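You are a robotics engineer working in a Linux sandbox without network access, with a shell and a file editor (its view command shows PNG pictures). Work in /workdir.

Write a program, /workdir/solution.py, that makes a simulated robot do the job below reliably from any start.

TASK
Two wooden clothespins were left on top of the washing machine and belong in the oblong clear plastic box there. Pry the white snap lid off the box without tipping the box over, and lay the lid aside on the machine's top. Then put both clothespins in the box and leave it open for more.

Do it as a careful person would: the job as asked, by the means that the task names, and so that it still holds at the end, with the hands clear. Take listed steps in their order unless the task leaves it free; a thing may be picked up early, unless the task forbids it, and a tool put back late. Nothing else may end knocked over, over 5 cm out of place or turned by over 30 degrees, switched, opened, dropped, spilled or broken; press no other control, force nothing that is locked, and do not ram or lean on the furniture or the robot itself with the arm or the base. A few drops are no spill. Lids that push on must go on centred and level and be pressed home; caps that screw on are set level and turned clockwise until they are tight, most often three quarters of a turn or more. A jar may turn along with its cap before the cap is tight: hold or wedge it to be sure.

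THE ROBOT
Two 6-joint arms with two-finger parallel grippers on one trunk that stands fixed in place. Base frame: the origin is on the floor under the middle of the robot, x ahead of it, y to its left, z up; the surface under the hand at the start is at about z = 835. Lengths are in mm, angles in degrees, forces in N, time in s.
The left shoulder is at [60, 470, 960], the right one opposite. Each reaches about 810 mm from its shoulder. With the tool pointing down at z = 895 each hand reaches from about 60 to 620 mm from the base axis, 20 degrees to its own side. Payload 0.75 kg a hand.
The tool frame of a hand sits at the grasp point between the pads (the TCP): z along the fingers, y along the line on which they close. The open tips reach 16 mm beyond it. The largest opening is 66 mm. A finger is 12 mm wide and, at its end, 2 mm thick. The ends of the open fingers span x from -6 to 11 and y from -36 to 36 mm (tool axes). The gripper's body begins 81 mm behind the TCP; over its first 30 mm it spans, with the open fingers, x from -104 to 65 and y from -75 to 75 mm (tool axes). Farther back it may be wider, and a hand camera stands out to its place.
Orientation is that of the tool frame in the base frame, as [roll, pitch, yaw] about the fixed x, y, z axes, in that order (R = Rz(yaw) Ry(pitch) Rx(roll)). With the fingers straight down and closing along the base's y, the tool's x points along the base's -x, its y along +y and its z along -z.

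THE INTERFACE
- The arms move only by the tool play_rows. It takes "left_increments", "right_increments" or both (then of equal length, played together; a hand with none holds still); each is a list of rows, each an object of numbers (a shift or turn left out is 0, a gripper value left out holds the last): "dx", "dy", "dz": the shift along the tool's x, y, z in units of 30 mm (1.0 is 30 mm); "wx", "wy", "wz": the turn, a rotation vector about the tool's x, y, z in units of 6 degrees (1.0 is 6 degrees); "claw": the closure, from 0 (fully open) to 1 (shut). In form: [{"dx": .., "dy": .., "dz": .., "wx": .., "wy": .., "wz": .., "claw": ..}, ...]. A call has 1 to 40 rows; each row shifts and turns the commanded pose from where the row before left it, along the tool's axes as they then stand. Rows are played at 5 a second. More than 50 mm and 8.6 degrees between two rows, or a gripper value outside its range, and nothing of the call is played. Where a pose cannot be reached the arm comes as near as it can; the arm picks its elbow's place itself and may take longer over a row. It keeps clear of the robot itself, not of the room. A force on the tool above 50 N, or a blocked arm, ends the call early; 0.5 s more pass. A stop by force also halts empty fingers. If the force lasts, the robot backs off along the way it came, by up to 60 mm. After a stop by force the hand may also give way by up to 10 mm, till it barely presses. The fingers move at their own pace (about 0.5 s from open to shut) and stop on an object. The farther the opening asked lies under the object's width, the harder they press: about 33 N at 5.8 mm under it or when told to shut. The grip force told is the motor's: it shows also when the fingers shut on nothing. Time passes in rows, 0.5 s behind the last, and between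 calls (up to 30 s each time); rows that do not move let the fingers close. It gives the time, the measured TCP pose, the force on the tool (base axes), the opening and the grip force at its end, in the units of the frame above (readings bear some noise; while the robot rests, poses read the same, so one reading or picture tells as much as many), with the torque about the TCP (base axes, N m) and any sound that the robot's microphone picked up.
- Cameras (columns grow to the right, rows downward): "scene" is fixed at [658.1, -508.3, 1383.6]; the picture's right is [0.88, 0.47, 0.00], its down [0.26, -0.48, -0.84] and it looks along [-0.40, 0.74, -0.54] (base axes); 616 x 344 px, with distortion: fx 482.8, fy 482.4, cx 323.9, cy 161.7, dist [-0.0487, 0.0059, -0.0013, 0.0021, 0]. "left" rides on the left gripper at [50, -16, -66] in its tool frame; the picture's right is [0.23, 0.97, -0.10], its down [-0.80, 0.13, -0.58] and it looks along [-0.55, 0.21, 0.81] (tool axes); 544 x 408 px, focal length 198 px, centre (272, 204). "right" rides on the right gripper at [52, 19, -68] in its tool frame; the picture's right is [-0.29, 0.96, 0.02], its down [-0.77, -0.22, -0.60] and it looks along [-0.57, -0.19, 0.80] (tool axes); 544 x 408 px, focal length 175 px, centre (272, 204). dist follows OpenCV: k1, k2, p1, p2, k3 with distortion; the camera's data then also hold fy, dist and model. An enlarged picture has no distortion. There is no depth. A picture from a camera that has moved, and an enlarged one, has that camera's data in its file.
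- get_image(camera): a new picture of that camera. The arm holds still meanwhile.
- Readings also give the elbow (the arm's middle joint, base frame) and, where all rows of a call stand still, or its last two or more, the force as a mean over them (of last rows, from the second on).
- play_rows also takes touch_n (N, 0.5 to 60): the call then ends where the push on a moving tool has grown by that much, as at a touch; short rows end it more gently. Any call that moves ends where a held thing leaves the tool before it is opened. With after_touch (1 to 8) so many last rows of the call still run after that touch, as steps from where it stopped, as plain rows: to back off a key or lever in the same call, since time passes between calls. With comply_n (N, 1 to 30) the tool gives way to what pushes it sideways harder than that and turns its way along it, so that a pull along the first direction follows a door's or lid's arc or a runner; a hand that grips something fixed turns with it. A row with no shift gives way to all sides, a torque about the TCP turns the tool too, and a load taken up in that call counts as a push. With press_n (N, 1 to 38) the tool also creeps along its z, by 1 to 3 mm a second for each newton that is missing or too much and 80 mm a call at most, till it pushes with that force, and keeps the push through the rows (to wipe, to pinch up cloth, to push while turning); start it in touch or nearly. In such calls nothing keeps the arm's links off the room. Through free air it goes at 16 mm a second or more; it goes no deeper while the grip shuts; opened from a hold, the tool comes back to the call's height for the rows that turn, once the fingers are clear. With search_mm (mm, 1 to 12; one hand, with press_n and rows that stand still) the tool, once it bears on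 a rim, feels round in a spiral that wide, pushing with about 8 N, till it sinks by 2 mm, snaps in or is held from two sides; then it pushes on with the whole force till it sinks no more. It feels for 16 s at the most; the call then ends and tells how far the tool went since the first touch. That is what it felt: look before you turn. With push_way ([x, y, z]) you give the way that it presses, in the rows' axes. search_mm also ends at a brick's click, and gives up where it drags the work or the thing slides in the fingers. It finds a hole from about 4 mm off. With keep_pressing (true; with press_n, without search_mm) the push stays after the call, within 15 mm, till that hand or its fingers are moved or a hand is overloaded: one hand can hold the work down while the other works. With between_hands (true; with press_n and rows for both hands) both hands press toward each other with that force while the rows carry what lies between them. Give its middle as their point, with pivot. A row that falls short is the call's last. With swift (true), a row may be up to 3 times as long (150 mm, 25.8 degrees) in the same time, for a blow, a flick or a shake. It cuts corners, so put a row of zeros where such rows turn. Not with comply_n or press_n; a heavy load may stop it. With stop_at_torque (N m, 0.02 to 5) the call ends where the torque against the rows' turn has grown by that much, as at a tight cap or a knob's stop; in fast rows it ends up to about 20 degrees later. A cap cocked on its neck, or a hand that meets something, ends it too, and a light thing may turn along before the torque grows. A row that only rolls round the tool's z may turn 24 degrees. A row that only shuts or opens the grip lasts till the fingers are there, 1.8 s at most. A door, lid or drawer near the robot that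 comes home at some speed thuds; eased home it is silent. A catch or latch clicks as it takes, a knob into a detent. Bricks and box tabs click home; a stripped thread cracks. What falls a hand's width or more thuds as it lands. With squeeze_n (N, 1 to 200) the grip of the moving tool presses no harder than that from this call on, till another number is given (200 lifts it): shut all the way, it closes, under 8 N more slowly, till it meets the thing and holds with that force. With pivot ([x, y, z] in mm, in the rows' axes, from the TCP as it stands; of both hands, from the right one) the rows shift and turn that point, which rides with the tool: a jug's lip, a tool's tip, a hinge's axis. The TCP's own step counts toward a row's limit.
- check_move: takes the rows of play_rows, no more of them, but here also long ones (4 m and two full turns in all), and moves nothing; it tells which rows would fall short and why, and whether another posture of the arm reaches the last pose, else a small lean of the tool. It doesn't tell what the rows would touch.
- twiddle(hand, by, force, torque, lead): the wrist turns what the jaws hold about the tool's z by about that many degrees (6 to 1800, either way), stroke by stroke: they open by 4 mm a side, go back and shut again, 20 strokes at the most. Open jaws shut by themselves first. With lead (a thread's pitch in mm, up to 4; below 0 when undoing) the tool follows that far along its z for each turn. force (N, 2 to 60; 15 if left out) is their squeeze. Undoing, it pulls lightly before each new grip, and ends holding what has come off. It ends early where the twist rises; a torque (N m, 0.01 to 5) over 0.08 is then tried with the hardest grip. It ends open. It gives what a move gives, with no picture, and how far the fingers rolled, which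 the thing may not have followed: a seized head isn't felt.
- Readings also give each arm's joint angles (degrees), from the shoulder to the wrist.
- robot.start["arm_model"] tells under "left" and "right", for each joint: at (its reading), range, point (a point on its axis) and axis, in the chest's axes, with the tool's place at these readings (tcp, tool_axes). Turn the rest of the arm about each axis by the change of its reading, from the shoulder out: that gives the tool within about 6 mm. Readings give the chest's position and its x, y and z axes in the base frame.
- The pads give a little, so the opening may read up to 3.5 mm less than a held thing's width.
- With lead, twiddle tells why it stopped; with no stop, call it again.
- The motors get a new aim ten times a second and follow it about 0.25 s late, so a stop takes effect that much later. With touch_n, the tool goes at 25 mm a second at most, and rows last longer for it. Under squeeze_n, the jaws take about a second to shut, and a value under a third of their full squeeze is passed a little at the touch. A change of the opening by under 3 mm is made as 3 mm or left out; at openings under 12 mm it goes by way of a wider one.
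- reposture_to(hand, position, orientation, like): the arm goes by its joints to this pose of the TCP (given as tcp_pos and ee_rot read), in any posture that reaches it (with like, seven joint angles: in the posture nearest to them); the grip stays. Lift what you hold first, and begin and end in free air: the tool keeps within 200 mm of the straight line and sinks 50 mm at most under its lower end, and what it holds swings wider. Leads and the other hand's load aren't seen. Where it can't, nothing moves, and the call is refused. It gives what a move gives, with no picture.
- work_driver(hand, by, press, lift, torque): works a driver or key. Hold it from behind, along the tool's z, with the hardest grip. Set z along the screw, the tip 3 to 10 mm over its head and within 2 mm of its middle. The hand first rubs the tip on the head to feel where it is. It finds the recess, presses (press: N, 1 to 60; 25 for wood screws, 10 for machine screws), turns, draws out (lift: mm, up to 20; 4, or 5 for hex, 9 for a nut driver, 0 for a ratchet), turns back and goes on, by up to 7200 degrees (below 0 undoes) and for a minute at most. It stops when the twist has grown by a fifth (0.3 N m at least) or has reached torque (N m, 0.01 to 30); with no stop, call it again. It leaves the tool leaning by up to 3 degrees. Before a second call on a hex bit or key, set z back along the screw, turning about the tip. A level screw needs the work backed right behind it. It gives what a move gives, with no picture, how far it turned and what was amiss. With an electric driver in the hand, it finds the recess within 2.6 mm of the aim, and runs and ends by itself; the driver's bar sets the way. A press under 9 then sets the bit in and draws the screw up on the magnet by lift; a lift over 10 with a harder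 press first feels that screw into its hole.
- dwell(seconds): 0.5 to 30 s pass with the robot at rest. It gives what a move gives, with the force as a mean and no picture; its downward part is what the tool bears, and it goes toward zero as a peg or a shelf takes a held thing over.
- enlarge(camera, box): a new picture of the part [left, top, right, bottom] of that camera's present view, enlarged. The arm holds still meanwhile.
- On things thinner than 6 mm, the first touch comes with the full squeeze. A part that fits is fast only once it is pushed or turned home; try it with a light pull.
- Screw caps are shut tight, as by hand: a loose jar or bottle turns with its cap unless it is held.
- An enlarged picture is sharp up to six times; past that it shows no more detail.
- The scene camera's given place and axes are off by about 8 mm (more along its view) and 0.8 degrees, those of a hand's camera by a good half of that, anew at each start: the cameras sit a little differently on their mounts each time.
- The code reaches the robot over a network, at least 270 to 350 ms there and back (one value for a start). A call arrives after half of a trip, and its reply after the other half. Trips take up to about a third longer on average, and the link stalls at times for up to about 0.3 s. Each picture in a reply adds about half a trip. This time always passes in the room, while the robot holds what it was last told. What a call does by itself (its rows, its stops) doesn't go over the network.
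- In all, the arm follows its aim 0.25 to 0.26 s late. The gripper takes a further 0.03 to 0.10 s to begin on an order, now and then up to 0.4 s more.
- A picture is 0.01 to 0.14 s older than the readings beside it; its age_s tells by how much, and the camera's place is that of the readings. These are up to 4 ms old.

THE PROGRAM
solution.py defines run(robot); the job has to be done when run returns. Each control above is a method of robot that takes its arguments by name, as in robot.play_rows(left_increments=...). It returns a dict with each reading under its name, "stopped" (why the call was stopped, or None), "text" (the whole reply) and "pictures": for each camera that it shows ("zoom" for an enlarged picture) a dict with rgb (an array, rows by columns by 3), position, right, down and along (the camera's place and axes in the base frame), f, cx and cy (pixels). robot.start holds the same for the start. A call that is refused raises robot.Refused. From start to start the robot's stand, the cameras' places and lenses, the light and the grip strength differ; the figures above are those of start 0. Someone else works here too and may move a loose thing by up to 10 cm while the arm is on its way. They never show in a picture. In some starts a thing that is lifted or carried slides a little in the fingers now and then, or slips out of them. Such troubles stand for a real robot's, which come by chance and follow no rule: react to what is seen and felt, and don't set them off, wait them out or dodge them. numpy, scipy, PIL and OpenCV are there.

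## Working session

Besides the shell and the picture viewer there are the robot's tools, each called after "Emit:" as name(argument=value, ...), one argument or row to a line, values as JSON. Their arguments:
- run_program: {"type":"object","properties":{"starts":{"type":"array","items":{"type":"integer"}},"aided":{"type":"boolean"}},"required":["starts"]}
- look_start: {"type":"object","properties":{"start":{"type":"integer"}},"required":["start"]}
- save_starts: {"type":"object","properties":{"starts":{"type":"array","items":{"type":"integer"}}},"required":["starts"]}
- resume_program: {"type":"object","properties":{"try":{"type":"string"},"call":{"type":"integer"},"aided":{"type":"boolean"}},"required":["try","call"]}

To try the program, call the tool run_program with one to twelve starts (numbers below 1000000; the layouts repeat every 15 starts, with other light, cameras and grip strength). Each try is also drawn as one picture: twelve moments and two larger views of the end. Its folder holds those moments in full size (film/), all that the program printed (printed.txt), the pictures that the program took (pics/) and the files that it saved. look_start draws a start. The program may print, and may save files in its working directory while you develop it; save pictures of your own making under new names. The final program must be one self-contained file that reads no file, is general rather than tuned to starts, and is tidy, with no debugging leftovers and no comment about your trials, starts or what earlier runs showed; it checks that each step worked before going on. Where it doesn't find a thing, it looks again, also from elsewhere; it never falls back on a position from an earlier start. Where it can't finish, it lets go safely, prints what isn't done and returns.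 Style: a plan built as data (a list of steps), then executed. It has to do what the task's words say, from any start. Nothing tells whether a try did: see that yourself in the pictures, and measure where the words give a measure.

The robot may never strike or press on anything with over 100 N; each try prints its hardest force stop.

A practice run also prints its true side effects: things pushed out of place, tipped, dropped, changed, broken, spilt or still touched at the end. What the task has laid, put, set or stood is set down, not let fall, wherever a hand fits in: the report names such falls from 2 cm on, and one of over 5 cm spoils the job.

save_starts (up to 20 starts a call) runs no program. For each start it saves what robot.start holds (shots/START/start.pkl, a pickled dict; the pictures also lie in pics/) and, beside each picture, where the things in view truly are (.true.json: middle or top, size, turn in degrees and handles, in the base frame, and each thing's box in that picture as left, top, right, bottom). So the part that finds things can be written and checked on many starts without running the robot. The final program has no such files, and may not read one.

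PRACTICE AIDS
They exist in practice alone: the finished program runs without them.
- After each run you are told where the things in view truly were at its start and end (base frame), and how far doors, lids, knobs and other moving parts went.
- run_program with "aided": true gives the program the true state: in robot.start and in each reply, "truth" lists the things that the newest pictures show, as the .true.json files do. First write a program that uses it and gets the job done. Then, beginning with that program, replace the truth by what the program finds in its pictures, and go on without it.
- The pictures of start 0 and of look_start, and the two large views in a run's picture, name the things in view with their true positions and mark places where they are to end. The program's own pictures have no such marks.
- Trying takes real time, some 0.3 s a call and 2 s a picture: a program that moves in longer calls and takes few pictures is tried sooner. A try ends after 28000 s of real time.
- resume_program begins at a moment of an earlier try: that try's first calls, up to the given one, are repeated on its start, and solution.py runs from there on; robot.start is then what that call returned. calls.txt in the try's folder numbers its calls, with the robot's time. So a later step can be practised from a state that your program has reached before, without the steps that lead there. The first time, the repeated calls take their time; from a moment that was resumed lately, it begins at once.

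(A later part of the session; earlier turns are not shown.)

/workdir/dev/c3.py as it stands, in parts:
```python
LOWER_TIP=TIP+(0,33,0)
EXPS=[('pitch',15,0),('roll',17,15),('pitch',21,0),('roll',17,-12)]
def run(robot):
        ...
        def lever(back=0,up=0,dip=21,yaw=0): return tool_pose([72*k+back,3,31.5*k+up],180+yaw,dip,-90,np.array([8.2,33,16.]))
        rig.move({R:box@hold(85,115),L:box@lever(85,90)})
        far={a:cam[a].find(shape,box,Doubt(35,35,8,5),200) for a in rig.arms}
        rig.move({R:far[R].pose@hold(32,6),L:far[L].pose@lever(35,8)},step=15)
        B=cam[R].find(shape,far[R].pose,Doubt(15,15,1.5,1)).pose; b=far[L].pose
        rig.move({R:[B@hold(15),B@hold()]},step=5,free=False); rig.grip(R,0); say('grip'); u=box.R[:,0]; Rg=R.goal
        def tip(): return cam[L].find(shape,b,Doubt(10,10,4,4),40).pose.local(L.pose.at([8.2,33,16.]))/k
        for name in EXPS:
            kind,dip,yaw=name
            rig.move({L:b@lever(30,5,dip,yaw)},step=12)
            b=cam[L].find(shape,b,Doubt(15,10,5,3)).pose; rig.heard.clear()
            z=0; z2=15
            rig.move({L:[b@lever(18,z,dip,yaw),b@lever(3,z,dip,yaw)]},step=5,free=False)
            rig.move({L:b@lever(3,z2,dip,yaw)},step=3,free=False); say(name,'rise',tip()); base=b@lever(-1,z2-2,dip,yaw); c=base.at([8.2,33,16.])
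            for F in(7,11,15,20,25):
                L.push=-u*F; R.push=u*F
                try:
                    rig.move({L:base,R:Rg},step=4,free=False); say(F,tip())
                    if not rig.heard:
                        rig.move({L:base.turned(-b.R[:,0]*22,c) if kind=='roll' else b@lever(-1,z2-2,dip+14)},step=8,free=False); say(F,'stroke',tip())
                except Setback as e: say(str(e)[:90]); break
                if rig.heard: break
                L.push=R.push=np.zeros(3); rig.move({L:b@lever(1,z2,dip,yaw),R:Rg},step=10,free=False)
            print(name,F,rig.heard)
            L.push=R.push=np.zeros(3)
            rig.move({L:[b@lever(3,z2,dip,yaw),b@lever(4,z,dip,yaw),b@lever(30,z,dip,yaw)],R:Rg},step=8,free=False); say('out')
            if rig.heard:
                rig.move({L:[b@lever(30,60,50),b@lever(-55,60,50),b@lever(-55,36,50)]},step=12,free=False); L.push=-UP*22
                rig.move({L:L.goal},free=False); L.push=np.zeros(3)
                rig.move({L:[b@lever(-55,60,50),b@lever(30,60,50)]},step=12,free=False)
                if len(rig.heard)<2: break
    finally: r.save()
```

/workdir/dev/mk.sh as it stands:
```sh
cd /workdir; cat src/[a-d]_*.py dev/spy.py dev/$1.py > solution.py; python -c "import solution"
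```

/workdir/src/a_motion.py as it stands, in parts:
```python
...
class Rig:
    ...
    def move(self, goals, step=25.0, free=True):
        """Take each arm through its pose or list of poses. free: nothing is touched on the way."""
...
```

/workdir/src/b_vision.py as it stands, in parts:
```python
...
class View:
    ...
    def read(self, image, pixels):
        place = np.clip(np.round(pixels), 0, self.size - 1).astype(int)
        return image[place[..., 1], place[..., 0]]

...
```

Emit:
run_program(
  starts=[1],
  aided=true,
)

```text
start 1: the program ran to its end; ended at 170 s after 93 calls; force stops 0; side effects: food box/cap is still touched; picture: runs/017_start1/film.png
truly, at the start (base frame, mm): food box middle [438.0, -64.0, 872.0], turned 93.0 degrees; wooden clothespin middle [470.0, 110.0, 850.0], turned 93.0 degrees; wooden clothespin middle [559.0, 108.0, 850.0], turned -176.0 degrees; lid middle [438.0, -64.0, 900.0], turned 93.0 degrees; washing machine soap drawer middle [395.0, 140.0, 762.0], slid to 0.0 (shut 0.0, open 200.0); washing machine power button middle [329.0, -199.0, 753.0], slid to -0.0 (shut 0.0, open 2.0); washing machine program dial middle [313.0, -45.0, 769.0], turned to -0.0 degrees (shut 0.0, open 315.0); washing machine start button middle [334.0, -304.0, 753.0], slid to -0.0 (shut 0.0, open 2.0); apple cider bottle middle [726.0, 170.0, 950.0], turned -51.0 degrees
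truly, at the end (base frame, mm): food box middle [439.0, -62.0, 872.0], turned 92.0 degrees; wooden clothespin middle [470.0, 110.0, 850.0], turned 93.0 degrees; food box top [439.0, -62.0, 847.0], turned 92.0 degrees; wooden clothespin middle [559.0, 108.0, 850.0], turned -176.0 degrees; lid middle [439.0, -66.0, 908.0], turned 92.0 degrees; washing machine program dial middle [313.0, -45.0, 769.0], turned to -0.0 degrees (shut 0.0, open 315.0); washing machine start button middle [334.0, -304.0, 753.0], slid to -0.0 (shut 0.0, open 2.0); washing machine soap drawer middle [395.0, 140.0, 762.0], slid to 0.0 (shut 0.0, open 200.0); apple cider bottle middle [726.0, 170.0, 950.0], turned -51.0 degrees; pillar candle middle [784.0, -101.0, 880.0], turned 145.0 degrees
truly, parts that move: washing machine soap drawer slides from 0 (shut) to 200 (open) mm: 0 at the start, 0 to 0 on the way, 0 at the end; washing machine power button slides from 0 (shut) to 2 (open) mm: -0 at the start, -0 to -0 on the way, -0 at the end; washing machine program dial turns from 0 (shut) to 315 (open) degrees: -0 at the start, -0 to -0 on the way, -0 at the end; washing machine start button slides from 0 (shut) to 2 (open) mm: -0 at the start, -0 to -0 on the way, -0 at the end
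('pitch', 15, 0) 7 ['pop']
('roll', 17, 15) 7 ['pop']
('pitch', 21, 0) 25 []
('roll', 17, -12) 20 ['pop']
```

```bash
cd /workdir && cat $(ls -d runs/* | tail -1)/out.txt
```

```text
grip box[439,-63,872]y92t0 | [ 0.7 -1.3 -1.7] [-10.8   8.1   4.4] []
('pitch', 15, 0) rise [74.6  3.4 38.1] box[438,-63,873]y92t1 | [-1.  -0.5 -6.3] [ -0.6  -0.5 -11. ] []
7 [73.   3.3 38.4] box[441,-64,875]y92t2 | [ 1.9  0.9 -1. ] [-12.5  17.9   4.8] []
7 stroke [71.5  2.4 34.8] box[440,-64,872]y92t0 | [ 0.6  0.4 -3.7] [ 0.   7.9 -9.3] ['pop']
out box[440,-65,872]y92t0 | [ 0.2 -1.  -1.2] [12.1 -8.  -8.9] ['pop']
('roll', 17, 15) rise [75.   3.3 37.8] box[438,-62,874]y92t1 | [-1.7  0.2 -6.1] [  1.   -0.4 -11.3] []
7 [72.8  2.9 37.8] box[439,-63,875]y92t2 | [ 0.4  0.8 -1.8] [-10.1  18.8   5. ] []
7 stroke [71.5  2.8 33.3] box[440,-64,875]y92t3 | [ 0.6  0.5 -1.4] [3.3 1.3 4.7] ['pop']
out box[439,-64,872]y93t0 | [-0.8  0.7  0.7] [ 11.3 -10.   -7.7] ['pop']
('pitch', 21, 0) rise [74.4  3.7 37.2] box[437,-62,874]y93t1 | [-1.7 -0.7 -6.3] [  1.1  -2.3 -10.8] []
7 [73.   3.4 37.5] box[439,-63,875]y92t2 | [ 0.4  0.7 -1.5] [-13.8  17.9   4.4] []
7 stroke [82.1  3.  47.4] box[438,-63,875]y92t2 | [-0.7  1.3 -5.6] [-5.4 10.9 -5.3] []
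11 [72.9  3.5 37.6] box[439,-63,875]y92t3 | [-0.3  0.7 -1.1] [-13.2  22.3   4.6] []
11 stroke [72.5  3.5 35.4] box[439,-64,875]y92t2 | [-0.2  0.4 -4.8] [-2.2 14.3 -4.2] []
15 [72.2 -0.3 35.1] box[438,-62,876]y93t3 | [ 2.9  1.1 -2.7] [-12.2  24.    2.4] []
15 stroke [71.9  2.7 31.7] box[438,-63,875]y92t3 | [ 0.3  0.7 -7. ] [-4.1 18.3 -4.9] []
20 [71.9  2.  35.4] box[439,-63,875]y93t3 | [ 1.   0.5 -2.3] [-14.8  30.2   2.9] []
20 stroke [72.1  3.5 32.1] box[439,-63,876]y92t3 | [-0.4  0.8 -6.2] [-4.8 23.  -4.3] []
25 [72.2  0.8 31.3] box[440,-64,876]y92t4 | [ 3.  -0.6 -5. ] [-16.9  38.    2.5] []
25 stroke [72.   4.3 31.8] box[440,-64,876]y92t4 | [-0.4 -0.4 -5.1] [-5.2 26.5 -4.6] []
out box[440,-62,878]y92t4 | [ 0.3 -0.1 -0.9] [12.1 -9.9 -7.1] []
('roll', 17, -12) rise [75.4  2.  37.3] box[441,-62,879]y92t5 | [ 0.2  1.1 -8.2] [ -0.7   0.8 -10.3] []
7 [74.8  2.1 37.6] box[443,-64,880]y91t6 | [ 3.7  2.1 -2.4] [-15.6  20.5   1.3] []
7 stroke [74.8  0.6 32.6] box[442,-64,882]y92t7 | [ 4.1  2.4 -4.3] [17.1 -2.8 -6.2] []
11 [74.8  1.5 32.5] box[441,-64,883]y92t9 | [ 1.5  2.1 -1. ] [-12.3  21.4   3.5] []
11 stroke [74.5 -0.1 32.5] box[441,-64,883]y92t9 | [ 2.3  1.5 -1.4] [16.2  1.2 -5.2] []
15 [75.  -0.3 34.2] box[441,-65,883]y92t9 | [2.8 0.9 1.5] [-17.1  26.5   2.8] []
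15 stroke [74.5 -0.4 32.5] box[441,-65,884]y92t9 | [2.8 0.4 0.3] [15.7  3.8 -4.3] []
20 [73.2 -1.6 27.5] box[440,-65,880]y91t7 | [ 3.2  1.1 -0.8] [-13.3  29.3   3.2] ['pop']
out box[440,-64,879]y92t5 | [-2.2 -1.1 -1.7] [ 3.1 -2.7 -6.5] ['pop']
```

```bash
cd /workdir
python - <<'EOF'
s=open('dev/c3.py').read()
s=s.replace("EXPS=[('pitch',15,0),('roll',17,15),('pitch',21,0),('roll',17,-12)]","EXPS=[('pitch',11,12),('roll',11,12),('pitch',15,12),('roll',15,12)]")
s=s.replace("rig.move({L:b@lever(30,5,dip,yaw)},step=12)","rig.move({L:b@lever(30,5,17,yaw)},step=12)")
s=s.replace("[b@lever(18,z,dip,yaw),b@lever(3,z,dip,yaw)]","[b@lever(18,z,17,yaw),b@lever(3,z,17,yaw)]").replace("b@lever(4,z,dip,yaw),b@lever(30,z,dip,yaw)","b@lever(4,z,17,yaw),b@lever(30,z,17,yaw)")
s=s.replace("for F in(7,11,15,20,25)","for F in(4,7,11,15,20)").replace("b@lever(-1,z2-2,dip+14)","b@lever(-1,z2-2,dip+14,yaw)").replace("z=0; z2=15","z=1; z2=15")
open('dev/c3.py','w').write(s)
EOF
sh dev/mk.sh c3
```

```text
(no output)
```

Emit:
run_program(
  starts=[2,3,4,7,8,12],
  aided=true,
)

```text
start 2: the program crashed; ended at 53 s after 28 calls; force stops 1, the hardest at 50 N; side effects: food box is still touched; food box/cap is still touched; picture: runs/018_start2/film.png
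truly, at the start (base frame, mm): food box middle [434.0, -131.0, 887.0], turned 85.0 degrees; wooden clothespin middle [488.0, 38.0, 864.0], turned 85.0 degrees; wooden clothespin middle [573.0, 15.0, 864.0], turned -179.0 degrees; lid middle [434.0, -131.0, 915.0], turned 85.0 degrees; washing machine program dial middle [312.0, -96.0, 784.0], turned to -0.0 degrees (shut 0.0, open 315.0); washing machine power button middle [308.0, -251.0, 768.0], slid to -0.0 (shut 0.0, open 2.0); washing machine soap drawer middle [418.0, 77.0, 777.0], slid to 0.0 (shut 0.0, open 200.0); washing machine start button middle [300.0, -356.0, 768.0], slid to -0.0 (shut 0.0, open 2.0); tumble dryer start button middle [330.0, 274.0, 768.0], slid to -0.0 (shut 0.0, open 2.0)
truly, at the end (base frame, mm): food box middle [434.0, -130.0, 888.0], turned 85.0 degrees; wooden clothespin middle [488.0, 38.0, 864.0], turned 85.0 degrees; wooden clothespin middle [573.0, 15.0, 864.0], turned -179.0 degrees; lid middle [434.0, -133.0, 925.0], turned 85.0 degrees; washing machine power button middle [308.0, -251.0, 768.0], slid to -0.0 (shut 0.0, open 2.0); washing machine program dial middle [312.0, -96.0, 784.0], turned to -0.0 degrees (shut 0.0, open 315.0); washing machine start button middle [300.0, -356.0, 768.0], slid to -0.0 (shut 0.0, open 2.0); washing machine soap drawer middle [418.0, 77.0, 777.0], slid to 0.0 (shut 0.0, open 200.0); pillar candle middle [767.0, -189.0, 892.0], turned 42.0 degrees; empty canning jar middle [803.0, -19.0, 918.0], turned 27.0 degrees
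truly, parts that move: washing machine program dial turns from 0 (shut) to 315 (open) degrees: -0 at the start, -0 to -0 on the way, -0 at the end; washing machine power button slides from 0 (shut) to 2 (open) mm: -0 at the start, -0 to -0 on the way, -0 at the end; washing machine soap drawer slides from 0 (shut) to 200 (open) mm: 0 at the start, 0 to 0 on the way, 0 at the end; washing machine start button slides from 0 (shut) to 2 (open) mm: -0 at the start, -0 to -0 on the way, -0 at the end; tumble dryer start button slides from 0 (shut) to 2 (open) mm: -0 at the start, -0 to -0 on the way, -0 at the end
('pitch', 11, 12) 7 ['pop']
Traceback (most recent call last):
  File "solution.py", line 635, in run
    rig.move({L:[b@lever(-55,60,50),b@lever(30,60,50)]},step=12,free=False)
    ~~~~~~~~^^^^^^^^^^^^^^^^^^^^^^^^^^^^^^^^^^^^^^^^^^^^^^^^^^^^^^^^^^^^^^^
  File "solution.py", line 265, in move
    self.play(rows)
    ~~~~~~~~~^^^^^^
  File "solution.py", line 256, in play
    raise Setback(f"a move ended early ({trouble})")
<run_path>.Setback: a move ended early (stopped in row 3 (left hand): the force on the tool passed its limit at 50 N (the readings are from after the stop); the commanded pose is now the measured one)

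start 3: the program ran to its end; ended at 70 s after 41 calls; force stops 0; side effects: food box/cap is still touched; picture: runs/018_start3/film.png
truly, at the start (base frame, mm): food box middle [430.0, -175.0, 885.0], turned 84.0 degrees; wooden clothespin middle [487.0, -8.0, 862.0], turned 84.0 degrees; wooden clothespin middle [584.0, -25.0, 862.0], turned 179.0 degrees; lid middle [430.0, -175.0, 914.0], turned 84.0 degrees; washing machine power button middle [301.0, -293.0, 766.0], slid to -0.0 (shut 0.0, open 2.0); washing machine soap drawer middle [418.0, 32.0, 775.0], slid to 0.0 (shut 0.0, open 200.0); washing machine program dial middle [308.0, -138.0, 782.0], turned to -0.0 degrees (shut 0.0, open 315.0); white vinegar bottle middle [748.0, -391.0, 962.0], turned -142.0 degrees
truly, at the end (base frame, mm): food box middle [436.0, -177.0, 885.0], turned 84.0 degrees; wooden clothespin middle [487.0, -8.0, 862.0], turned 84.0 degrees; food box top [436.0, -177.0, 860.0], turned 84.0 degrees; wooden clothespin middle [584.0, -25.0, 862.0], turned 179.0 degrees; lid middle [435.0, -176.0, 916.0], turned 84.0 degrees; washing machine power button middle [301.0, -293.0, 766.0], slid to -0.0 (shut 0.0, open 2.0); washing machine program dial middle [308.0, -138.0, 782.0], turned to -0.0 degrees (shut 0.0, open 315.0); washing machine soap drawer middle [418.0, 32.0, 775.0], slid to 0.0 (shut 0.0, open 200.0); white vinegar bottle middle [748.0, -391.0, 962.0], turned -142.0 degrees; pillar candle middle [790.0, -260.0, 890.0], turned 76.0 degrees
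truly, parts that move: washing machine power button slides from 0 (shut) to 2 (open) mm: -0 at the start, -0 to -0 on the way, -0 at the end; washing machine soap drawer slides from 0 (shut) to 200 (open) mm: 0 at the start, 0 to 0 on the way, 0 at the end; washing machine program dial turns from 0 (shut) to 315 (open) degrees: -0 at the start, -0 to -0 on the way, -0 at the end; tumble dryer start button slides from 0 (shut) to 2 (open) mm: -0 at the start, -0 to -0 on the way, -0 at the end
('pitch', 11, 12) 20 ['pop']

start 4: the program crashed; ended at 176 s after 96 calls; force stops 1, the hardest at 50 N; side effects: food box/cap is still touched; picture: runs/018_start4/film.png
truly, at the start (base frame, mm): food box middle [402.0, -52.0, 873.0], turned 85.0 degrees; wooden clothespin middle [458.0, 116.0, 851.0], turned 85.0 degrees; wooden clothespin middle [538.0, 118.0, 851.0], turned 178.0 degrees; lid middle [402.0, -52.0, 900.0], turned 85.0 degrees; washing machine program dial middle [281.0, -15.0, 771.0], turned to -0.0 degrees (shut 0.0, open 315.0); washing machine power button middle [274.0, -170.0, 755.0], slid to -0.0 (shut 0.0, open 2.0); washing machine start button middle [264.0, -275.0, 755.0], slid to -0.0 (shut 0.0, open 2.0); washing machine soap drawer middle [389.0, 156.0, 764.0], slid to 0.0 (shut 0.0, open 200.0)
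truly, at the end (base frame, mm): food box middle [399.0, -41.0, 873.0], turned 82.0 degrees; wooden clothespin middle [458.0, 116.0, 851.0], turned 85.0 degrees; food box top [399.0, -41.0, 848.0], turned 82.0 degrees; wooden clothespin middle [538.0, 118.0, 851.0], turned 178.0 degrees; lid middle [397.0, -44.0, 913.0], turned 85.0 degrees; washing machine power button middle [274.0, -170.0, 755.0], slid to -0.0 (shut 0.0, open 2.0); washing machine program dial middle [281.0, -15.0, 771.0], turned to -0.0 degrees (shut 0.0, open 315.0); washing machine start button middle [264.0, -275.0, 755.0], slid to -0.0 (shut 0.0, open 2.0); washing machine soap drawer middle [389.0, 156.0, 764.0], slid to 0.0 (shut 0.0, open 200.0); pillar candle middle [731.0, -64.0, 882.0], turned 59.0 degrees; green goblet middle [763.0, 54.0, 919.0], turned 176.0 degrees; peaches jar middle [758.0, -282.0, 927.0], turned 143.0 degrees
truly, parts that move: washing machine program dial turns from 0 (shut) to 315 (open) degrees: -0 at the start, -0 to -0 on the way, -0 at the end; washing machine power button slides from 0 (shut) to 2 (open) mm: -0 at the start, -0 to -0 on the way, -0 at the end; washing machine start button slides from 0 (shut) to 2 (open) mm: -0 at the start, -0 to -0 on the way, -0 at the end; washing machine soap drawer slides from 0 (shut) to 200 (open) mm: 0 at the start, 0 to 0 on the way, 0 at the end; tumble dryer start button slides from 0 (shut) to 2 (open) mm: -0 at the start, -0 to -0 on the way, -0 at the end
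('pitch', 11, 12) 4 ['pop']
('roll', 11, 12) 11 ['pop']
('pitch', 15, 12) 20 []
('roll', 15, 12) 7 ['pop']
Traceback (most recent call last):
  File "solution.py", line 635, in run
    rig.move({L:[b@lever(-55,60,50),b@lever(30,60,50)]},step=12,free=False)
    ~~~~~~~~^^^^^^^^^^^^^^^^^^^^^^^^^^^^^^^^^^^^^^^^^^^^^^^^^^^^^^^^^^^^^^^
  File "solution.py", line 265, in move
    self.play(rows)
    ~~~~~~~~~^^^^^^
  File "solution.py", line 256, in play
    raise Setback(f"a move ended early ({trouble})")
<run_path>.Setback: a move ended early (stopped in row 9 (left hand): the force on the tool passed its limit at 50 N (the readings are from after the stop); the commanded pose is now the measured one)

start 7: the program ran to its end; ended at 152 s after 65 calls; force stops 0; side effects: food box/cap is still touched; picture: runs/018_start7/film.png
truly, at the start (base frame, mm): food box middle [421.0, -63.0, 880.0], turned 90.0 degrees; wooden clothespin middle [463.0, 109.0, 857.0], turned 90.0 degrees; wooden clothespin middle [562.0, 110.0, 857.0], turned 168.0 degrees; lid middle [421.0, -63.0, 909.0], turned 90.0 degrees; washing machine program dial middle [297.0, -37.0, 777.0], turned to -0.0 degrees (shut 0.0, open 315.0); washing machine power button middle [304.0, -192.0, 761.0], slid to -0.0 (shut 0.0, open 2.0); washing machine soap drawer middle [390.0, 143.0, 770.0], slid to 0.0 (shut 0.0, open 200.0); washing machine start button middle [303.0, -297.0, 761.0], slid to -0.0 (shut 0.0, open 2.0); tumble dryer start button middle [288.0, 333.0, 761.0], slid to -0.0 (shut 0.0, open 2.0)
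truly, at the end (base frame, mm): food box middle [422.0, -58.0, 880.0], turned 90.0 degrees; wooden clothespin middle [463.0, 109.0, 857.0], turned 90.0 degrees; food box top [422.0, -58.0, 854.0], turned 90.0 degrees; wooden clothespin middle [562.0, 110.0, 857.0], turned 168.0 degrees; lid middle [422.0, -58.0, 909.0], turned 90.0 degrees; washing machine power button middle [304.0, -192.0, 761.0], slid to -0.0 (shut 0.0, open 2.0); washing machine program dial middle [297.0, -37.0, 777.0], turned to -0.0 degrees (shut 0.0, open 315.0); washing machine start button middle [303.0, -297.0, 761.0], slid to -0.0 (shut 0.0, open 2.0); washing machine soap drawer middle [390.0, 143.0, 770.0], slid to 0.0 (shut 0.0, open 200.0); ginger shaker middle [700.0, -61.0, 896.0], turned -6.0 degrees; pillar candle middle [800.0, -95.0, 889.0], turned 103.0 degrees; tumble dryer start button middle [288.0, 333.0, 761.0], slid to -0.0 (shut 0.0, open 2.0)
truly, parts that move: washing machine program dial turns from 0 (shut) to 315 (open) degrees: -0 at the start, -0 to -0 on the way, -0 at the end; washing machine power button slides from 0 (shut) to 2 (open) mm: -0 at the start, -0 to -0 on the way, -0 at the end; washing machine soap drawer slides from 0 (shut) to 200 (open) mm: 0 at the start, 0 to 0 on the way, 0 at the end; washing machine start button slides from 0 (shut) to 2 (open) mm: -0 at the start, -0 to -0 on the way, -0 at the end; tumble dryer start button slides from 0 (shut) to 2 (open) mm: -0 at the start, -0 to -0 on the way, -0 at the end; tumble dryer power button slides from 0 (shut) to 2 (open) mm: -0 at the start, -0 to -0 on the way, -0 at the end
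('pitch', 11, 12) 4 ['pop']
('roll', 11, 12) 4 ['pop']
('pitch', 15, 12) 4 ['pop']
('roll', 15, 12) 7 ['pop']

start 8: the program ran to its end; ended at 219 s after 125 calls; force stops 0; side effects: food box is still touched; food box/cap is still touched; picture: runs/018_start8/film.png
truly, at the start (base frame, mm): food box middle [406.0, 41.0, 883.0], turned 97.0 degrees; wooden clothespin middle [425.0, 217.0, 861.0], turned 97.0 degrees; wooden clothespin middle [519.0, 212.0, 861.0], turned 167.0 degrees; lid middle [406.0, 41.0, 910.0], turned 97.0 degrees; washing machine power button middle [306.0, -102.0, 765.0], slid to -0.0 (shut 0.0, open 2.0); washing machine program dial middle [279.0, 51.0, 781.0], turned to -0.0 degrees (shut 0.0, open 315.0); washing machine start button middle [318.0, -206.0, 765.0], slid to -0.0 (shut 0.0, open 2.0); washing machine soap drawer middle [349.0, 241.0, 774.0], slid to 0.0 (shut 0.0, open 200.0)
truly, at the end (base frame, mm): food box middle [407.0, 41.0, 883.0], turned 97.0 degrees; wooden clothespin middle [425.0, 217.0, 861.0], turned 97.0 degrees; wooden clothespin middle [519.0, 212.0, 861.0], turned 167.0 degrees; lid middle [407.0, 41.0, 911.0], turned 97.0 degrees; washing machine power button middle [306.0, -102.0, 765.0], slid to -0.0 (shut 0.0, open 2.0); washing machine program dial middle [279.0, 51.0, 781.0], turned to -0.0 degrees (shut 0.0, open 315.0); washing machine start button middle [318.0, -206.0, 765.0], slid to -0.0 (shut 0.0, open 2.0); washing machine soap drawer middle [349.0, 241.0, 774.0], slid to 0.0 (shut 0.0, open 200.0); pillar candle middle [713.0, 99.0, 891.0], turned 52.0 degrees
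truly, parts that move: washing machine power button slides from 0 (shut) to 2 (open) mm: -0 at the start, -0 to -0 on the way, -0 at the end; washing machine program dial turns from 0 (shut) to 315 (open) degrees: -0 at the start, -0 to -0 on the way, -0 at the end; washing machine start button slides from 0 (shut) to 2 (open) mm: -0 at the start, -0 to -0 on the way, -0 at the end; washing machine soap drawer slides from 0 (shut) to 200 (open) mm: 0 at the start, 0 to 0 on the way, 0 at the end; tumble dryer start button slides from 0 (shut) to 2 (open) mm: -0 at the start, -0 to -0 on the way, -0 at the end
('pitch', 11, 12) 20 ['pop']
('roll', 11, 12) 20 ['pop']
('pitch', 15, 12) 20 []
('roll', 15, 12) 7 ['pop']

start 12: the program crashed; ended at 173 s after 97 calls; force stops 1, the hardest at 50 N; side effects: food box is still touched; food box/cap is still touched; picture: runs/018_start12/film.png
truly, at the start (base frame, mm): food box middle [480.0, -64.0, 880.0], turned 93.0 degrees; wooden clothespin middle [510.0, 111.0, 858.0], turned 93.0 degrees; wooden clothespin middle [605.0, 119.0, 858.0], turned -166.0 degrees; lid middle [480.0, -64.0, 908.0], turned 93.0 degrees; washing machine program dial middle [355.0, -46.0, 778.0], turned to -0.0 degrees (shut 0.0, open 315.0); washing machine power button middle [372.0, -200.0, 762.0], slid to -0.0 (shut 0.0, open 2.0); washing machine soap drawer middle [436.0, 140.0, 771.0], slid to 0.0 (shut 0.0, open 200.0); washing machine start button middle [378.0, -305.0, 762.0], slid to -0.0 (shut 0.0, open 2.0)
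truly, at the end (base frame, mm): food box middle [483.0, -63.0, 880.0], turned 93.0 degrees; wooden clothespin middle [510.0, 111.0, 858.0], turned 93.0 degrees; wooden clothespin middle [605.0, 119.0, 858.0], turned -166.0 degrees; lid middle [483.0, -63.0, 908.0], turned 93.0 degrees; washing machine power button middle [372.0, -200.0, 762.0], slid to -0.0 (shut 0.0, open 2.0); washing machine program dial middle [355.0, -46.0, 778.0], turned to -0.0 degrees (shut 0.0, open 315.0); washing machine start button middle [378.0, -305.0, 762.0], slid to -0.0 (shut 0.0, open 2.0); washing machine soap drawer middle [436.0, 140.0, 771.0], slid to 0.0 (shut 0.0, open 200.0); green goblet middle [769.0, 7.0, 926.0], turned 41.0 degrees; peaches jar middle [829.0, -181.0, 940.0], turned 104.0 degrees; pillar candle middle [834.0, -62.0, 888.0], turned 102.0 degrees; empty canning jar middle [817.0, 142.0, 913.0], turned 84.0 degrees
truly, parts that move: washing machine program dial turns from 0 (shut) to 315 (open) degrees: -0 at the start, -0 to -0 on the way, -0 at the end; washing machine power button slides from 0 (shut) to 2 (open) mm: -0 at the start, -0 to -0 on the way, -0 at the end; washing machine soap drawer slides from 0 (shut) to 200 (open) mm: 0 at the start, 0 to 0 on the way, 0 at the end; washing machine start button slides from 0 (shut) to 2 (open) mm: -0 at the start, -0 to -0 on the way, -0 at the end; tumble dryer start button slides from 0 (shut) to 2 (open) mm: -0 at the start, -0 to -0 on the way, -0 at the end; tumble dryer power button slides from 0 (shut) to 2 (open) mm: -0 at the start, -0 to -0 on the way, -0 at the end
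('pitch', 11, 12) 4 ['pop']
('roll', 11, 12) 15 ['pop']
('pitch', 15, 12) 20 []
('roll', 15, 12) 7 ['pop']
Traceback (most recent call last):
  File "solution.py", line 634, in run
    rig.move({L:L.goal},free=False); L.push=np.zeros(3)
    ~~~~~~~~^^^^^^^^^^^^^^^^^^^^^^^
  File "solution.py", line 265, in move
    self.play(rows)
    ~~~~~~~~~^^^^^^
  File "solution.py", line 256, in play
    raise Setback(f"a move ended early ({trouble})")
<run_path>.Setback: a move ended early (stopped in row 2 (left hand): the force on the tool passed its limit at 50 N (the readings are from after the stop); the commanded pose is now the measured one)
```

```bash
cd /workdir && for s in 8 3 12; do echo == $s; cut -c1-120 runs/018_start$s/out.txt | sed 's/  */ /g; s/\[ /[/g' | awk -F'|' '{print $1, ($2 ~ /pop/ ? "POP":"")}'; done
```

```text
== 8
grip box[405,41,884]y97t1  
('pitch', 11, 12) rise [74.6 4.9 39.2] box[405,42,886]y97t1  
4 [73.9 4.9 38.9] box[407,40,885]y97t1  
4 stroke [73. 4.7 37.2] box[406,40,886]y98t2  
7 [74.1 4.5 36.4] box[406,41,886]y97t3  
7 stroke [73.2 4.7 37.2] box[406,41,886]y98t2  
11 [73.3 5. 36.1] box[408,41,887]y98t3  
11 stroke [72.9 5. 36.6] box[407,41,886]y98t2  
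15 [73.6 7.9 33.4] box[409,41,886]y98t3  
15 stroke [72.6 8.8 35.6] box[410,41,885]y97t2  
20 [73.8 7.5 38.6] box[409,41,886]y97t3  
20 stroke [72.3 8. 32.7] box[409,41,887]y98t3  POP
out box[409,42,887]y97t3  POP
('roll', 11, 12) rise [75.1 6. 39. ] box[407,44,885]y97t1  
4 [73.7 4.9 38.9] box[409,42,886]y97t1  
4 stroke [73.3 4.9 35.4] box[408,43,886]y97t2  
7 [74. 6.1 39.7] box[409,41,885]y97t2  
7 stroke [73.2 5.2 35.2] box[408,42,886]y97t2  
11 [74.1 7.2 39.1] box[409,40,885]y97t2  
11 stroke [73.5 6.6 35.8] box[409,40,886]y97t2  
15 [73.3 5.4 39.1] box[409,41,886]y97t2  
15 stroke [73.6 4.7 36. ] box[409,41,886]y98t2  
20 [73.9 6.1 39.1] box[408,41,886]y97t2  
20 stroke [71.4 3.4 32.6] box[410,40,886]y97t2  POP
out box[408,42,888]y97t4  POP
('pitch', 15, 12) rise [74.8 6.2 38.3] box[407,42,885]y97t2  
4 [73.6 6.3 38.5] box[409,40,886]y97t2  
4 stroke [73.3 6.2 36.2] box[408,40,886]y98t2  
7 [73.6 5.3 35.1] box[408,41,887]y97t4  
7 stroke [72.7 5.1 34.6] box[408,40,886]y97t3  
11 [73.9 3.9 37.4] box[409,40,887]y97t4  
11 stroke [72.9 5.4 36.3] box[407,40,886]y98t2  
15 [73.7 6.9 36.6] box[410,39,887]y97t3  
15 stroke [72.6 6.3 36.5] box[409,39,887]y98t3  
20 [73.5 5.9 34.4] box[409,40,887]y97t3  
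20 stroke [72.6 5.5 36. ] box[407,40,886]y98t2  
out box[410,39,889]y97t3  
('roll', 15, 12) rise [74.5 7.3 38.4] box[409,41,891]y97t4  
4 [73.7 7.1 38.6] box[411,39,890]y97t4  
4 stroke [73. 6.1 35.3] box[411,39,890]y97t4  
7 [73.9 7.7 38.8] box[412,38,890]y97t4  
7 stroke [73. 7.1 35.2] box[412,38,891]y97t4  POP
out box[409,41,890]y97t5  POP
== 3
grip box[431,-175,885]y85t0  
('pitch', 11, 12) rise [75.1 3.9 38.2] box[431,-175,887]y84t1  
4 [72.9 4. 38.8] box[432,-176,888]y84t2  
4 stroke [73. 4. 36.5] box[432,-177,886]y84t1  
7 [73.2 4.4 38.6] box[434,-177,888]y84t2  
7 stroke [72.6 4.4 35.9] box[434,-176,887]y85t1  
11 [73. 7. 38.4] box[436,-178,886]y84t1  
11 stroke [77. 10.7 41.5] box[435,-177,886]y84t1  
15 [72.8 7.5 36.8] box[435,-177,887]y84t1  
15 stroke [72.6 5.8 36.3] box[435,-177,887]y84t1  
20 [71.8 8.9 31. ] box[436,-179,885]y84t0  POP
out box[435,-178,885]y84t0  POP
== 12
grip box[479,-60,880]y94t1  
('pitch', 11, 12) rise [74.5 6.3 38.8] box[479,-59,881]y94t1  
4 [73.4 6.2 39. ] box[481,-61,882]y94t1  
4 stroke [72.1 9.6 33.2] box[481,-61,880]y95t0  POP
out box[482,-62,880]y94t0  POP
('roll', 11, 12) rise [74.1 5.9 38.9] box[481,-60,881]y94t1  
4 [73. 5.7 38.5] box[482,-62,881]y94t1  
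4 stroke [72.8 3.9 35.7] box[482,-61,882]y94t1  
7 [73.3 3.6 39.2] box[482,-62,882]y94t1  
7 stroke [72.9 2. 35.5] box[481,-60,883]y94t2  
11 [73.5 2.9 39.2] box[482,-62,882]y94t2  
11 stroke [72.5 1.8 35.5] box[481,-61,883]y94t2  
15 [74.3 3.2 40.1] box[483,-62,883]y94t2  
15 stroke [73.2 1.9 31.4] box[482,-60,883]y94t2  POP
out box[480,-60,884]y94t3  POP
('pitch', 15, 12) rise [73.6 6.2 38.4] box[480,-60,881]y94t0  
4 [72.9 5.9 38.1] box[483,-62,882]y94t1  
4 stroke [73.3 6.7 36.4] box[482,-62,881]y94t1  
7 [73.6 9.8 38.2] box[485,-64,881]y93t1  
7 stroke [74.8 12.5 35.1] box[483,-64,881]y94t1  
11 [73. 8.6 38.4] box[484,-64,882]y93t1  
11 stroke [76.2 15.2 36.8] box[483,-63,882]y94t1  
15 [72.9 7.6 37.4] box[484,-63,882]y93t1  
15 stroke [72.2 13.9 36.5] box[484,-64,881]y94t1  
20 [72.7 9.4 37. ] box[485,-64,882]y93t2  
20 stroke [74. 11.3 34.5] box[484,-64,882]y94t1  
out box[482,-61,883]y94t2  
('roll', 15, 12) rise [73.1 5.9 37.3] box[482,-61,884]y94t2  
4 [72.9 5.7 38.4] box[485,-63,884]y93t3  
4 stroke [72.9 4.4 34.4] box[483,-61,884]y93t3  
7 [73.4 3.6 37.9] box[484,-63,885]y93t4  POP
out box[482,-61,885]y94t4  POP
```

```bash
cd /workdir && ls -la . src dev runs | head -120
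```

```text
.:
total 68
drwxr-xr-x  8 agent agent  4096 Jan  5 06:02 .
drwxr-xr-x 22 root  root   4096 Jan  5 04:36 ..
drwxr-xr-x  2 agent agent  4096 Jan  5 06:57 dev
drwxr-xr-x  2 agent agent  4096 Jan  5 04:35 pics
drwxr-xr-x 33 agent agent  4096 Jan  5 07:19 runs
drwxr-xr-x 42 agent agent  4096 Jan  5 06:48 shots
-rw-r--r--  1 agent agent 30239 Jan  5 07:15 solution.py
drwxr-xr-x  2 agent agent  4096 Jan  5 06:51 src
drwxr-xr-x  3 agent agent  4096 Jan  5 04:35 start0

dev:
total 33980
drwxr-xr-x 2 agent agent     4096 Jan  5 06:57 .
drwxr-xr-x 8 agent agent     4096 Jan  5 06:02 ..
-rw-r--r-- 1 agent agent     2169 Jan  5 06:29 ba.py
-rw-r--r-- 1 agent agent     1307 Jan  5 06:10 c1.py
-rw-r--r-- 1 agent agent     3519 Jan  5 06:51 c2.py
-rw-r--r-- 1 agent agent     2969 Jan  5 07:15 c3.py
-rw-r--r-- 1 agent agent     1272 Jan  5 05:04 e1.py
-rw-r--r-- 1 agent agent      661 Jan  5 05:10 e2.py
-rw-r--r-- 1 agent agent      834 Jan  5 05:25 e3.py
-rw-r--r-- 1 agent agent      741 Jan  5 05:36 e4.py
-rw-r--r-- 1 agent agent      968 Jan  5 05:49 e5.py
-rw-r--r-- 1 agent agent     1400 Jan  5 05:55 e6.py
-rw-r--r-- 1 agent agent 25537415 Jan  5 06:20 fits.pkl
-rw-r--r-- 1 agent agent      990 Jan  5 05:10 kin.py
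-rw-r--r-- 1 agent agent     3000 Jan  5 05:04 lib0.py
-rw-r--r-- 1 agent agent     3132 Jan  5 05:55 lib1.py
-rw-r--r-- 1 agent agent      675 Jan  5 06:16 logs.py
-rw-r--r-- 1 agent agent  5754566 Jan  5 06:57 m1.png
-rw-r--r-- 1 agent agent  3376199 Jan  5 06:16 m2.png
-rw-r--r-- 1 agent agent       96 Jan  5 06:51 mk.sh
-rw-r--r-- 1 agent agent      593 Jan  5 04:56 mont.py
-rw-r--r-- 1 agent agent      170 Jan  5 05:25 pics.sh
-rw-r--r-- 1 agent agent      142 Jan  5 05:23 pre.py
-rw-r--r-- 1 agent agent     1897 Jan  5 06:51 spy.py
-rw-r--r-- 1 agent agent     1091 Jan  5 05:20 sysid.py
-rw-r--r-- 1 agent agent      595 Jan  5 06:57 t.py
-rw-r--r-- 1 agent agent     2269 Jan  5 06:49 v0.py
-rw-r--r-- 1 agent agent     1255 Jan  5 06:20 v1.py
-rw-r--r-- 1 agent agent      691 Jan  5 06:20 v2.py
-rw-r--r-- 1 agent agent     1718 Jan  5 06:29 v3.py
-rw-r--r-- 1 agent agent      906 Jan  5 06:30 v4.py
-rw-r--r-- 1 agent agent      908 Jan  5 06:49 v5.py
-rw-r--r-- 1 agent agent      887 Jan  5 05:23 vis.py

runs:
total 132
drwxr-xr-x 33 agent agent 4096 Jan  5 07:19 .
drwxr-xr-x  8 agent agent 4096 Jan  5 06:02 ..
drwxr-xr-x  4 agent agent 4096 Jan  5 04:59 002_start0
drwxr-xr-x  4 agent agent 4096 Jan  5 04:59 002_start13
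drwxr-xr-x  4 agent agent 4096 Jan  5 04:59 002_start5
drwxr-xr-x  4 agent agent 4096 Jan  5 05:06 003_start13
drwxr-xr-x  4 agent agent 4096 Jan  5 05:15 004_start10
drwxr-xr-x  4 agent agent 4096 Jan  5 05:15 004_start9
drwxr-xr-x  4 agent agent 4096 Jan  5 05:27 005_start13
drwxr-xr-x  4 agent agent 4096 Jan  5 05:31 006_start13
drwxr-xr-x  4 agent agent 4096 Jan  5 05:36 007_start13
drwxr-xr-x  4 agent agent 4096 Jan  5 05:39 008_start13
drwxr-xr-x  4 agent agent 4096 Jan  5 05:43 009_start13
drwxr-xr-x  4 agent agent 4096 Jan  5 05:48 010_start13
drwxr-xr-x  4 agent agent 4096 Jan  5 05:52 011_start13
drwxr-xr-x  4 agent agent 4096 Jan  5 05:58 012_start13
drwxr-xr-x  4 agent agent 4096 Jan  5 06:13 013_start0
drwxr-xr-x  4 agent agent 4096 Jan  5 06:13 013_start1
drwxr-xr-x  4 agent agent 4096 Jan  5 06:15 013_start2
drwxr-xr-x  4 agent agent 4096 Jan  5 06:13 013_start3
drwxr-xr-x  4 agent agent 4096 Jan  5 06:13 013_start4
drwxr-xr-x  4 agent agent 4096 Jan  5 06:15 013_start5
drwxr-xr-x  4 agent agent 4096 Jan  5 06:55 015_start0
drwxr-xr-x  4 agent agent 4096 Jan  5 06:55 015_start1
drwxr-xr-x  4 agent agent 4096 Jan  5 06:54 015_start3
drwxr-xr-x  4 agent agent 4096 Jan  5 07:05 016_start1
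drwxr-xr-x  4 agent agent 4096 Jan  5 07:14 017_start1
drwxr-xr-x  4 agent agent 4096 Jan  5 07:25 018_start12
drwxr-xr-x  4 agent agent 4096 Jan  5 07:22 018_start2
drwxr-xr-x  4 agent agent 4096 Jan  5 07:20 018_start3
drwxr-xr-x  4 agent agent 4096 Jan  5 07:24 018_start4
drwxr-xr-x  4 agent agent 4096 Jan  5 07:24 018_start7
drwxr-xr-x  4 agent agent 4096 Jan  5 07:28 018_start8

src:
total 40
drwxr-xr-x 2 agent agent  4096 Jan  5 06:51 .
drwxr-xr-x 8 agent agent  4096 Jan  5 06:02 ..
-rw-r--r-- 1 agent agent 11123 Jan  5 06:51 a_motion.py
-rw-r--r-- 1 agent agent 10322 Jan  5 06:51 b_vision.py
-rw-r--r-- 1 agent agent  1516 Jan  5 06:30 c_shapes.py
-rw-r--r-- 1 agent agent  2412 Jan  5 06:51 d_camera.py
```

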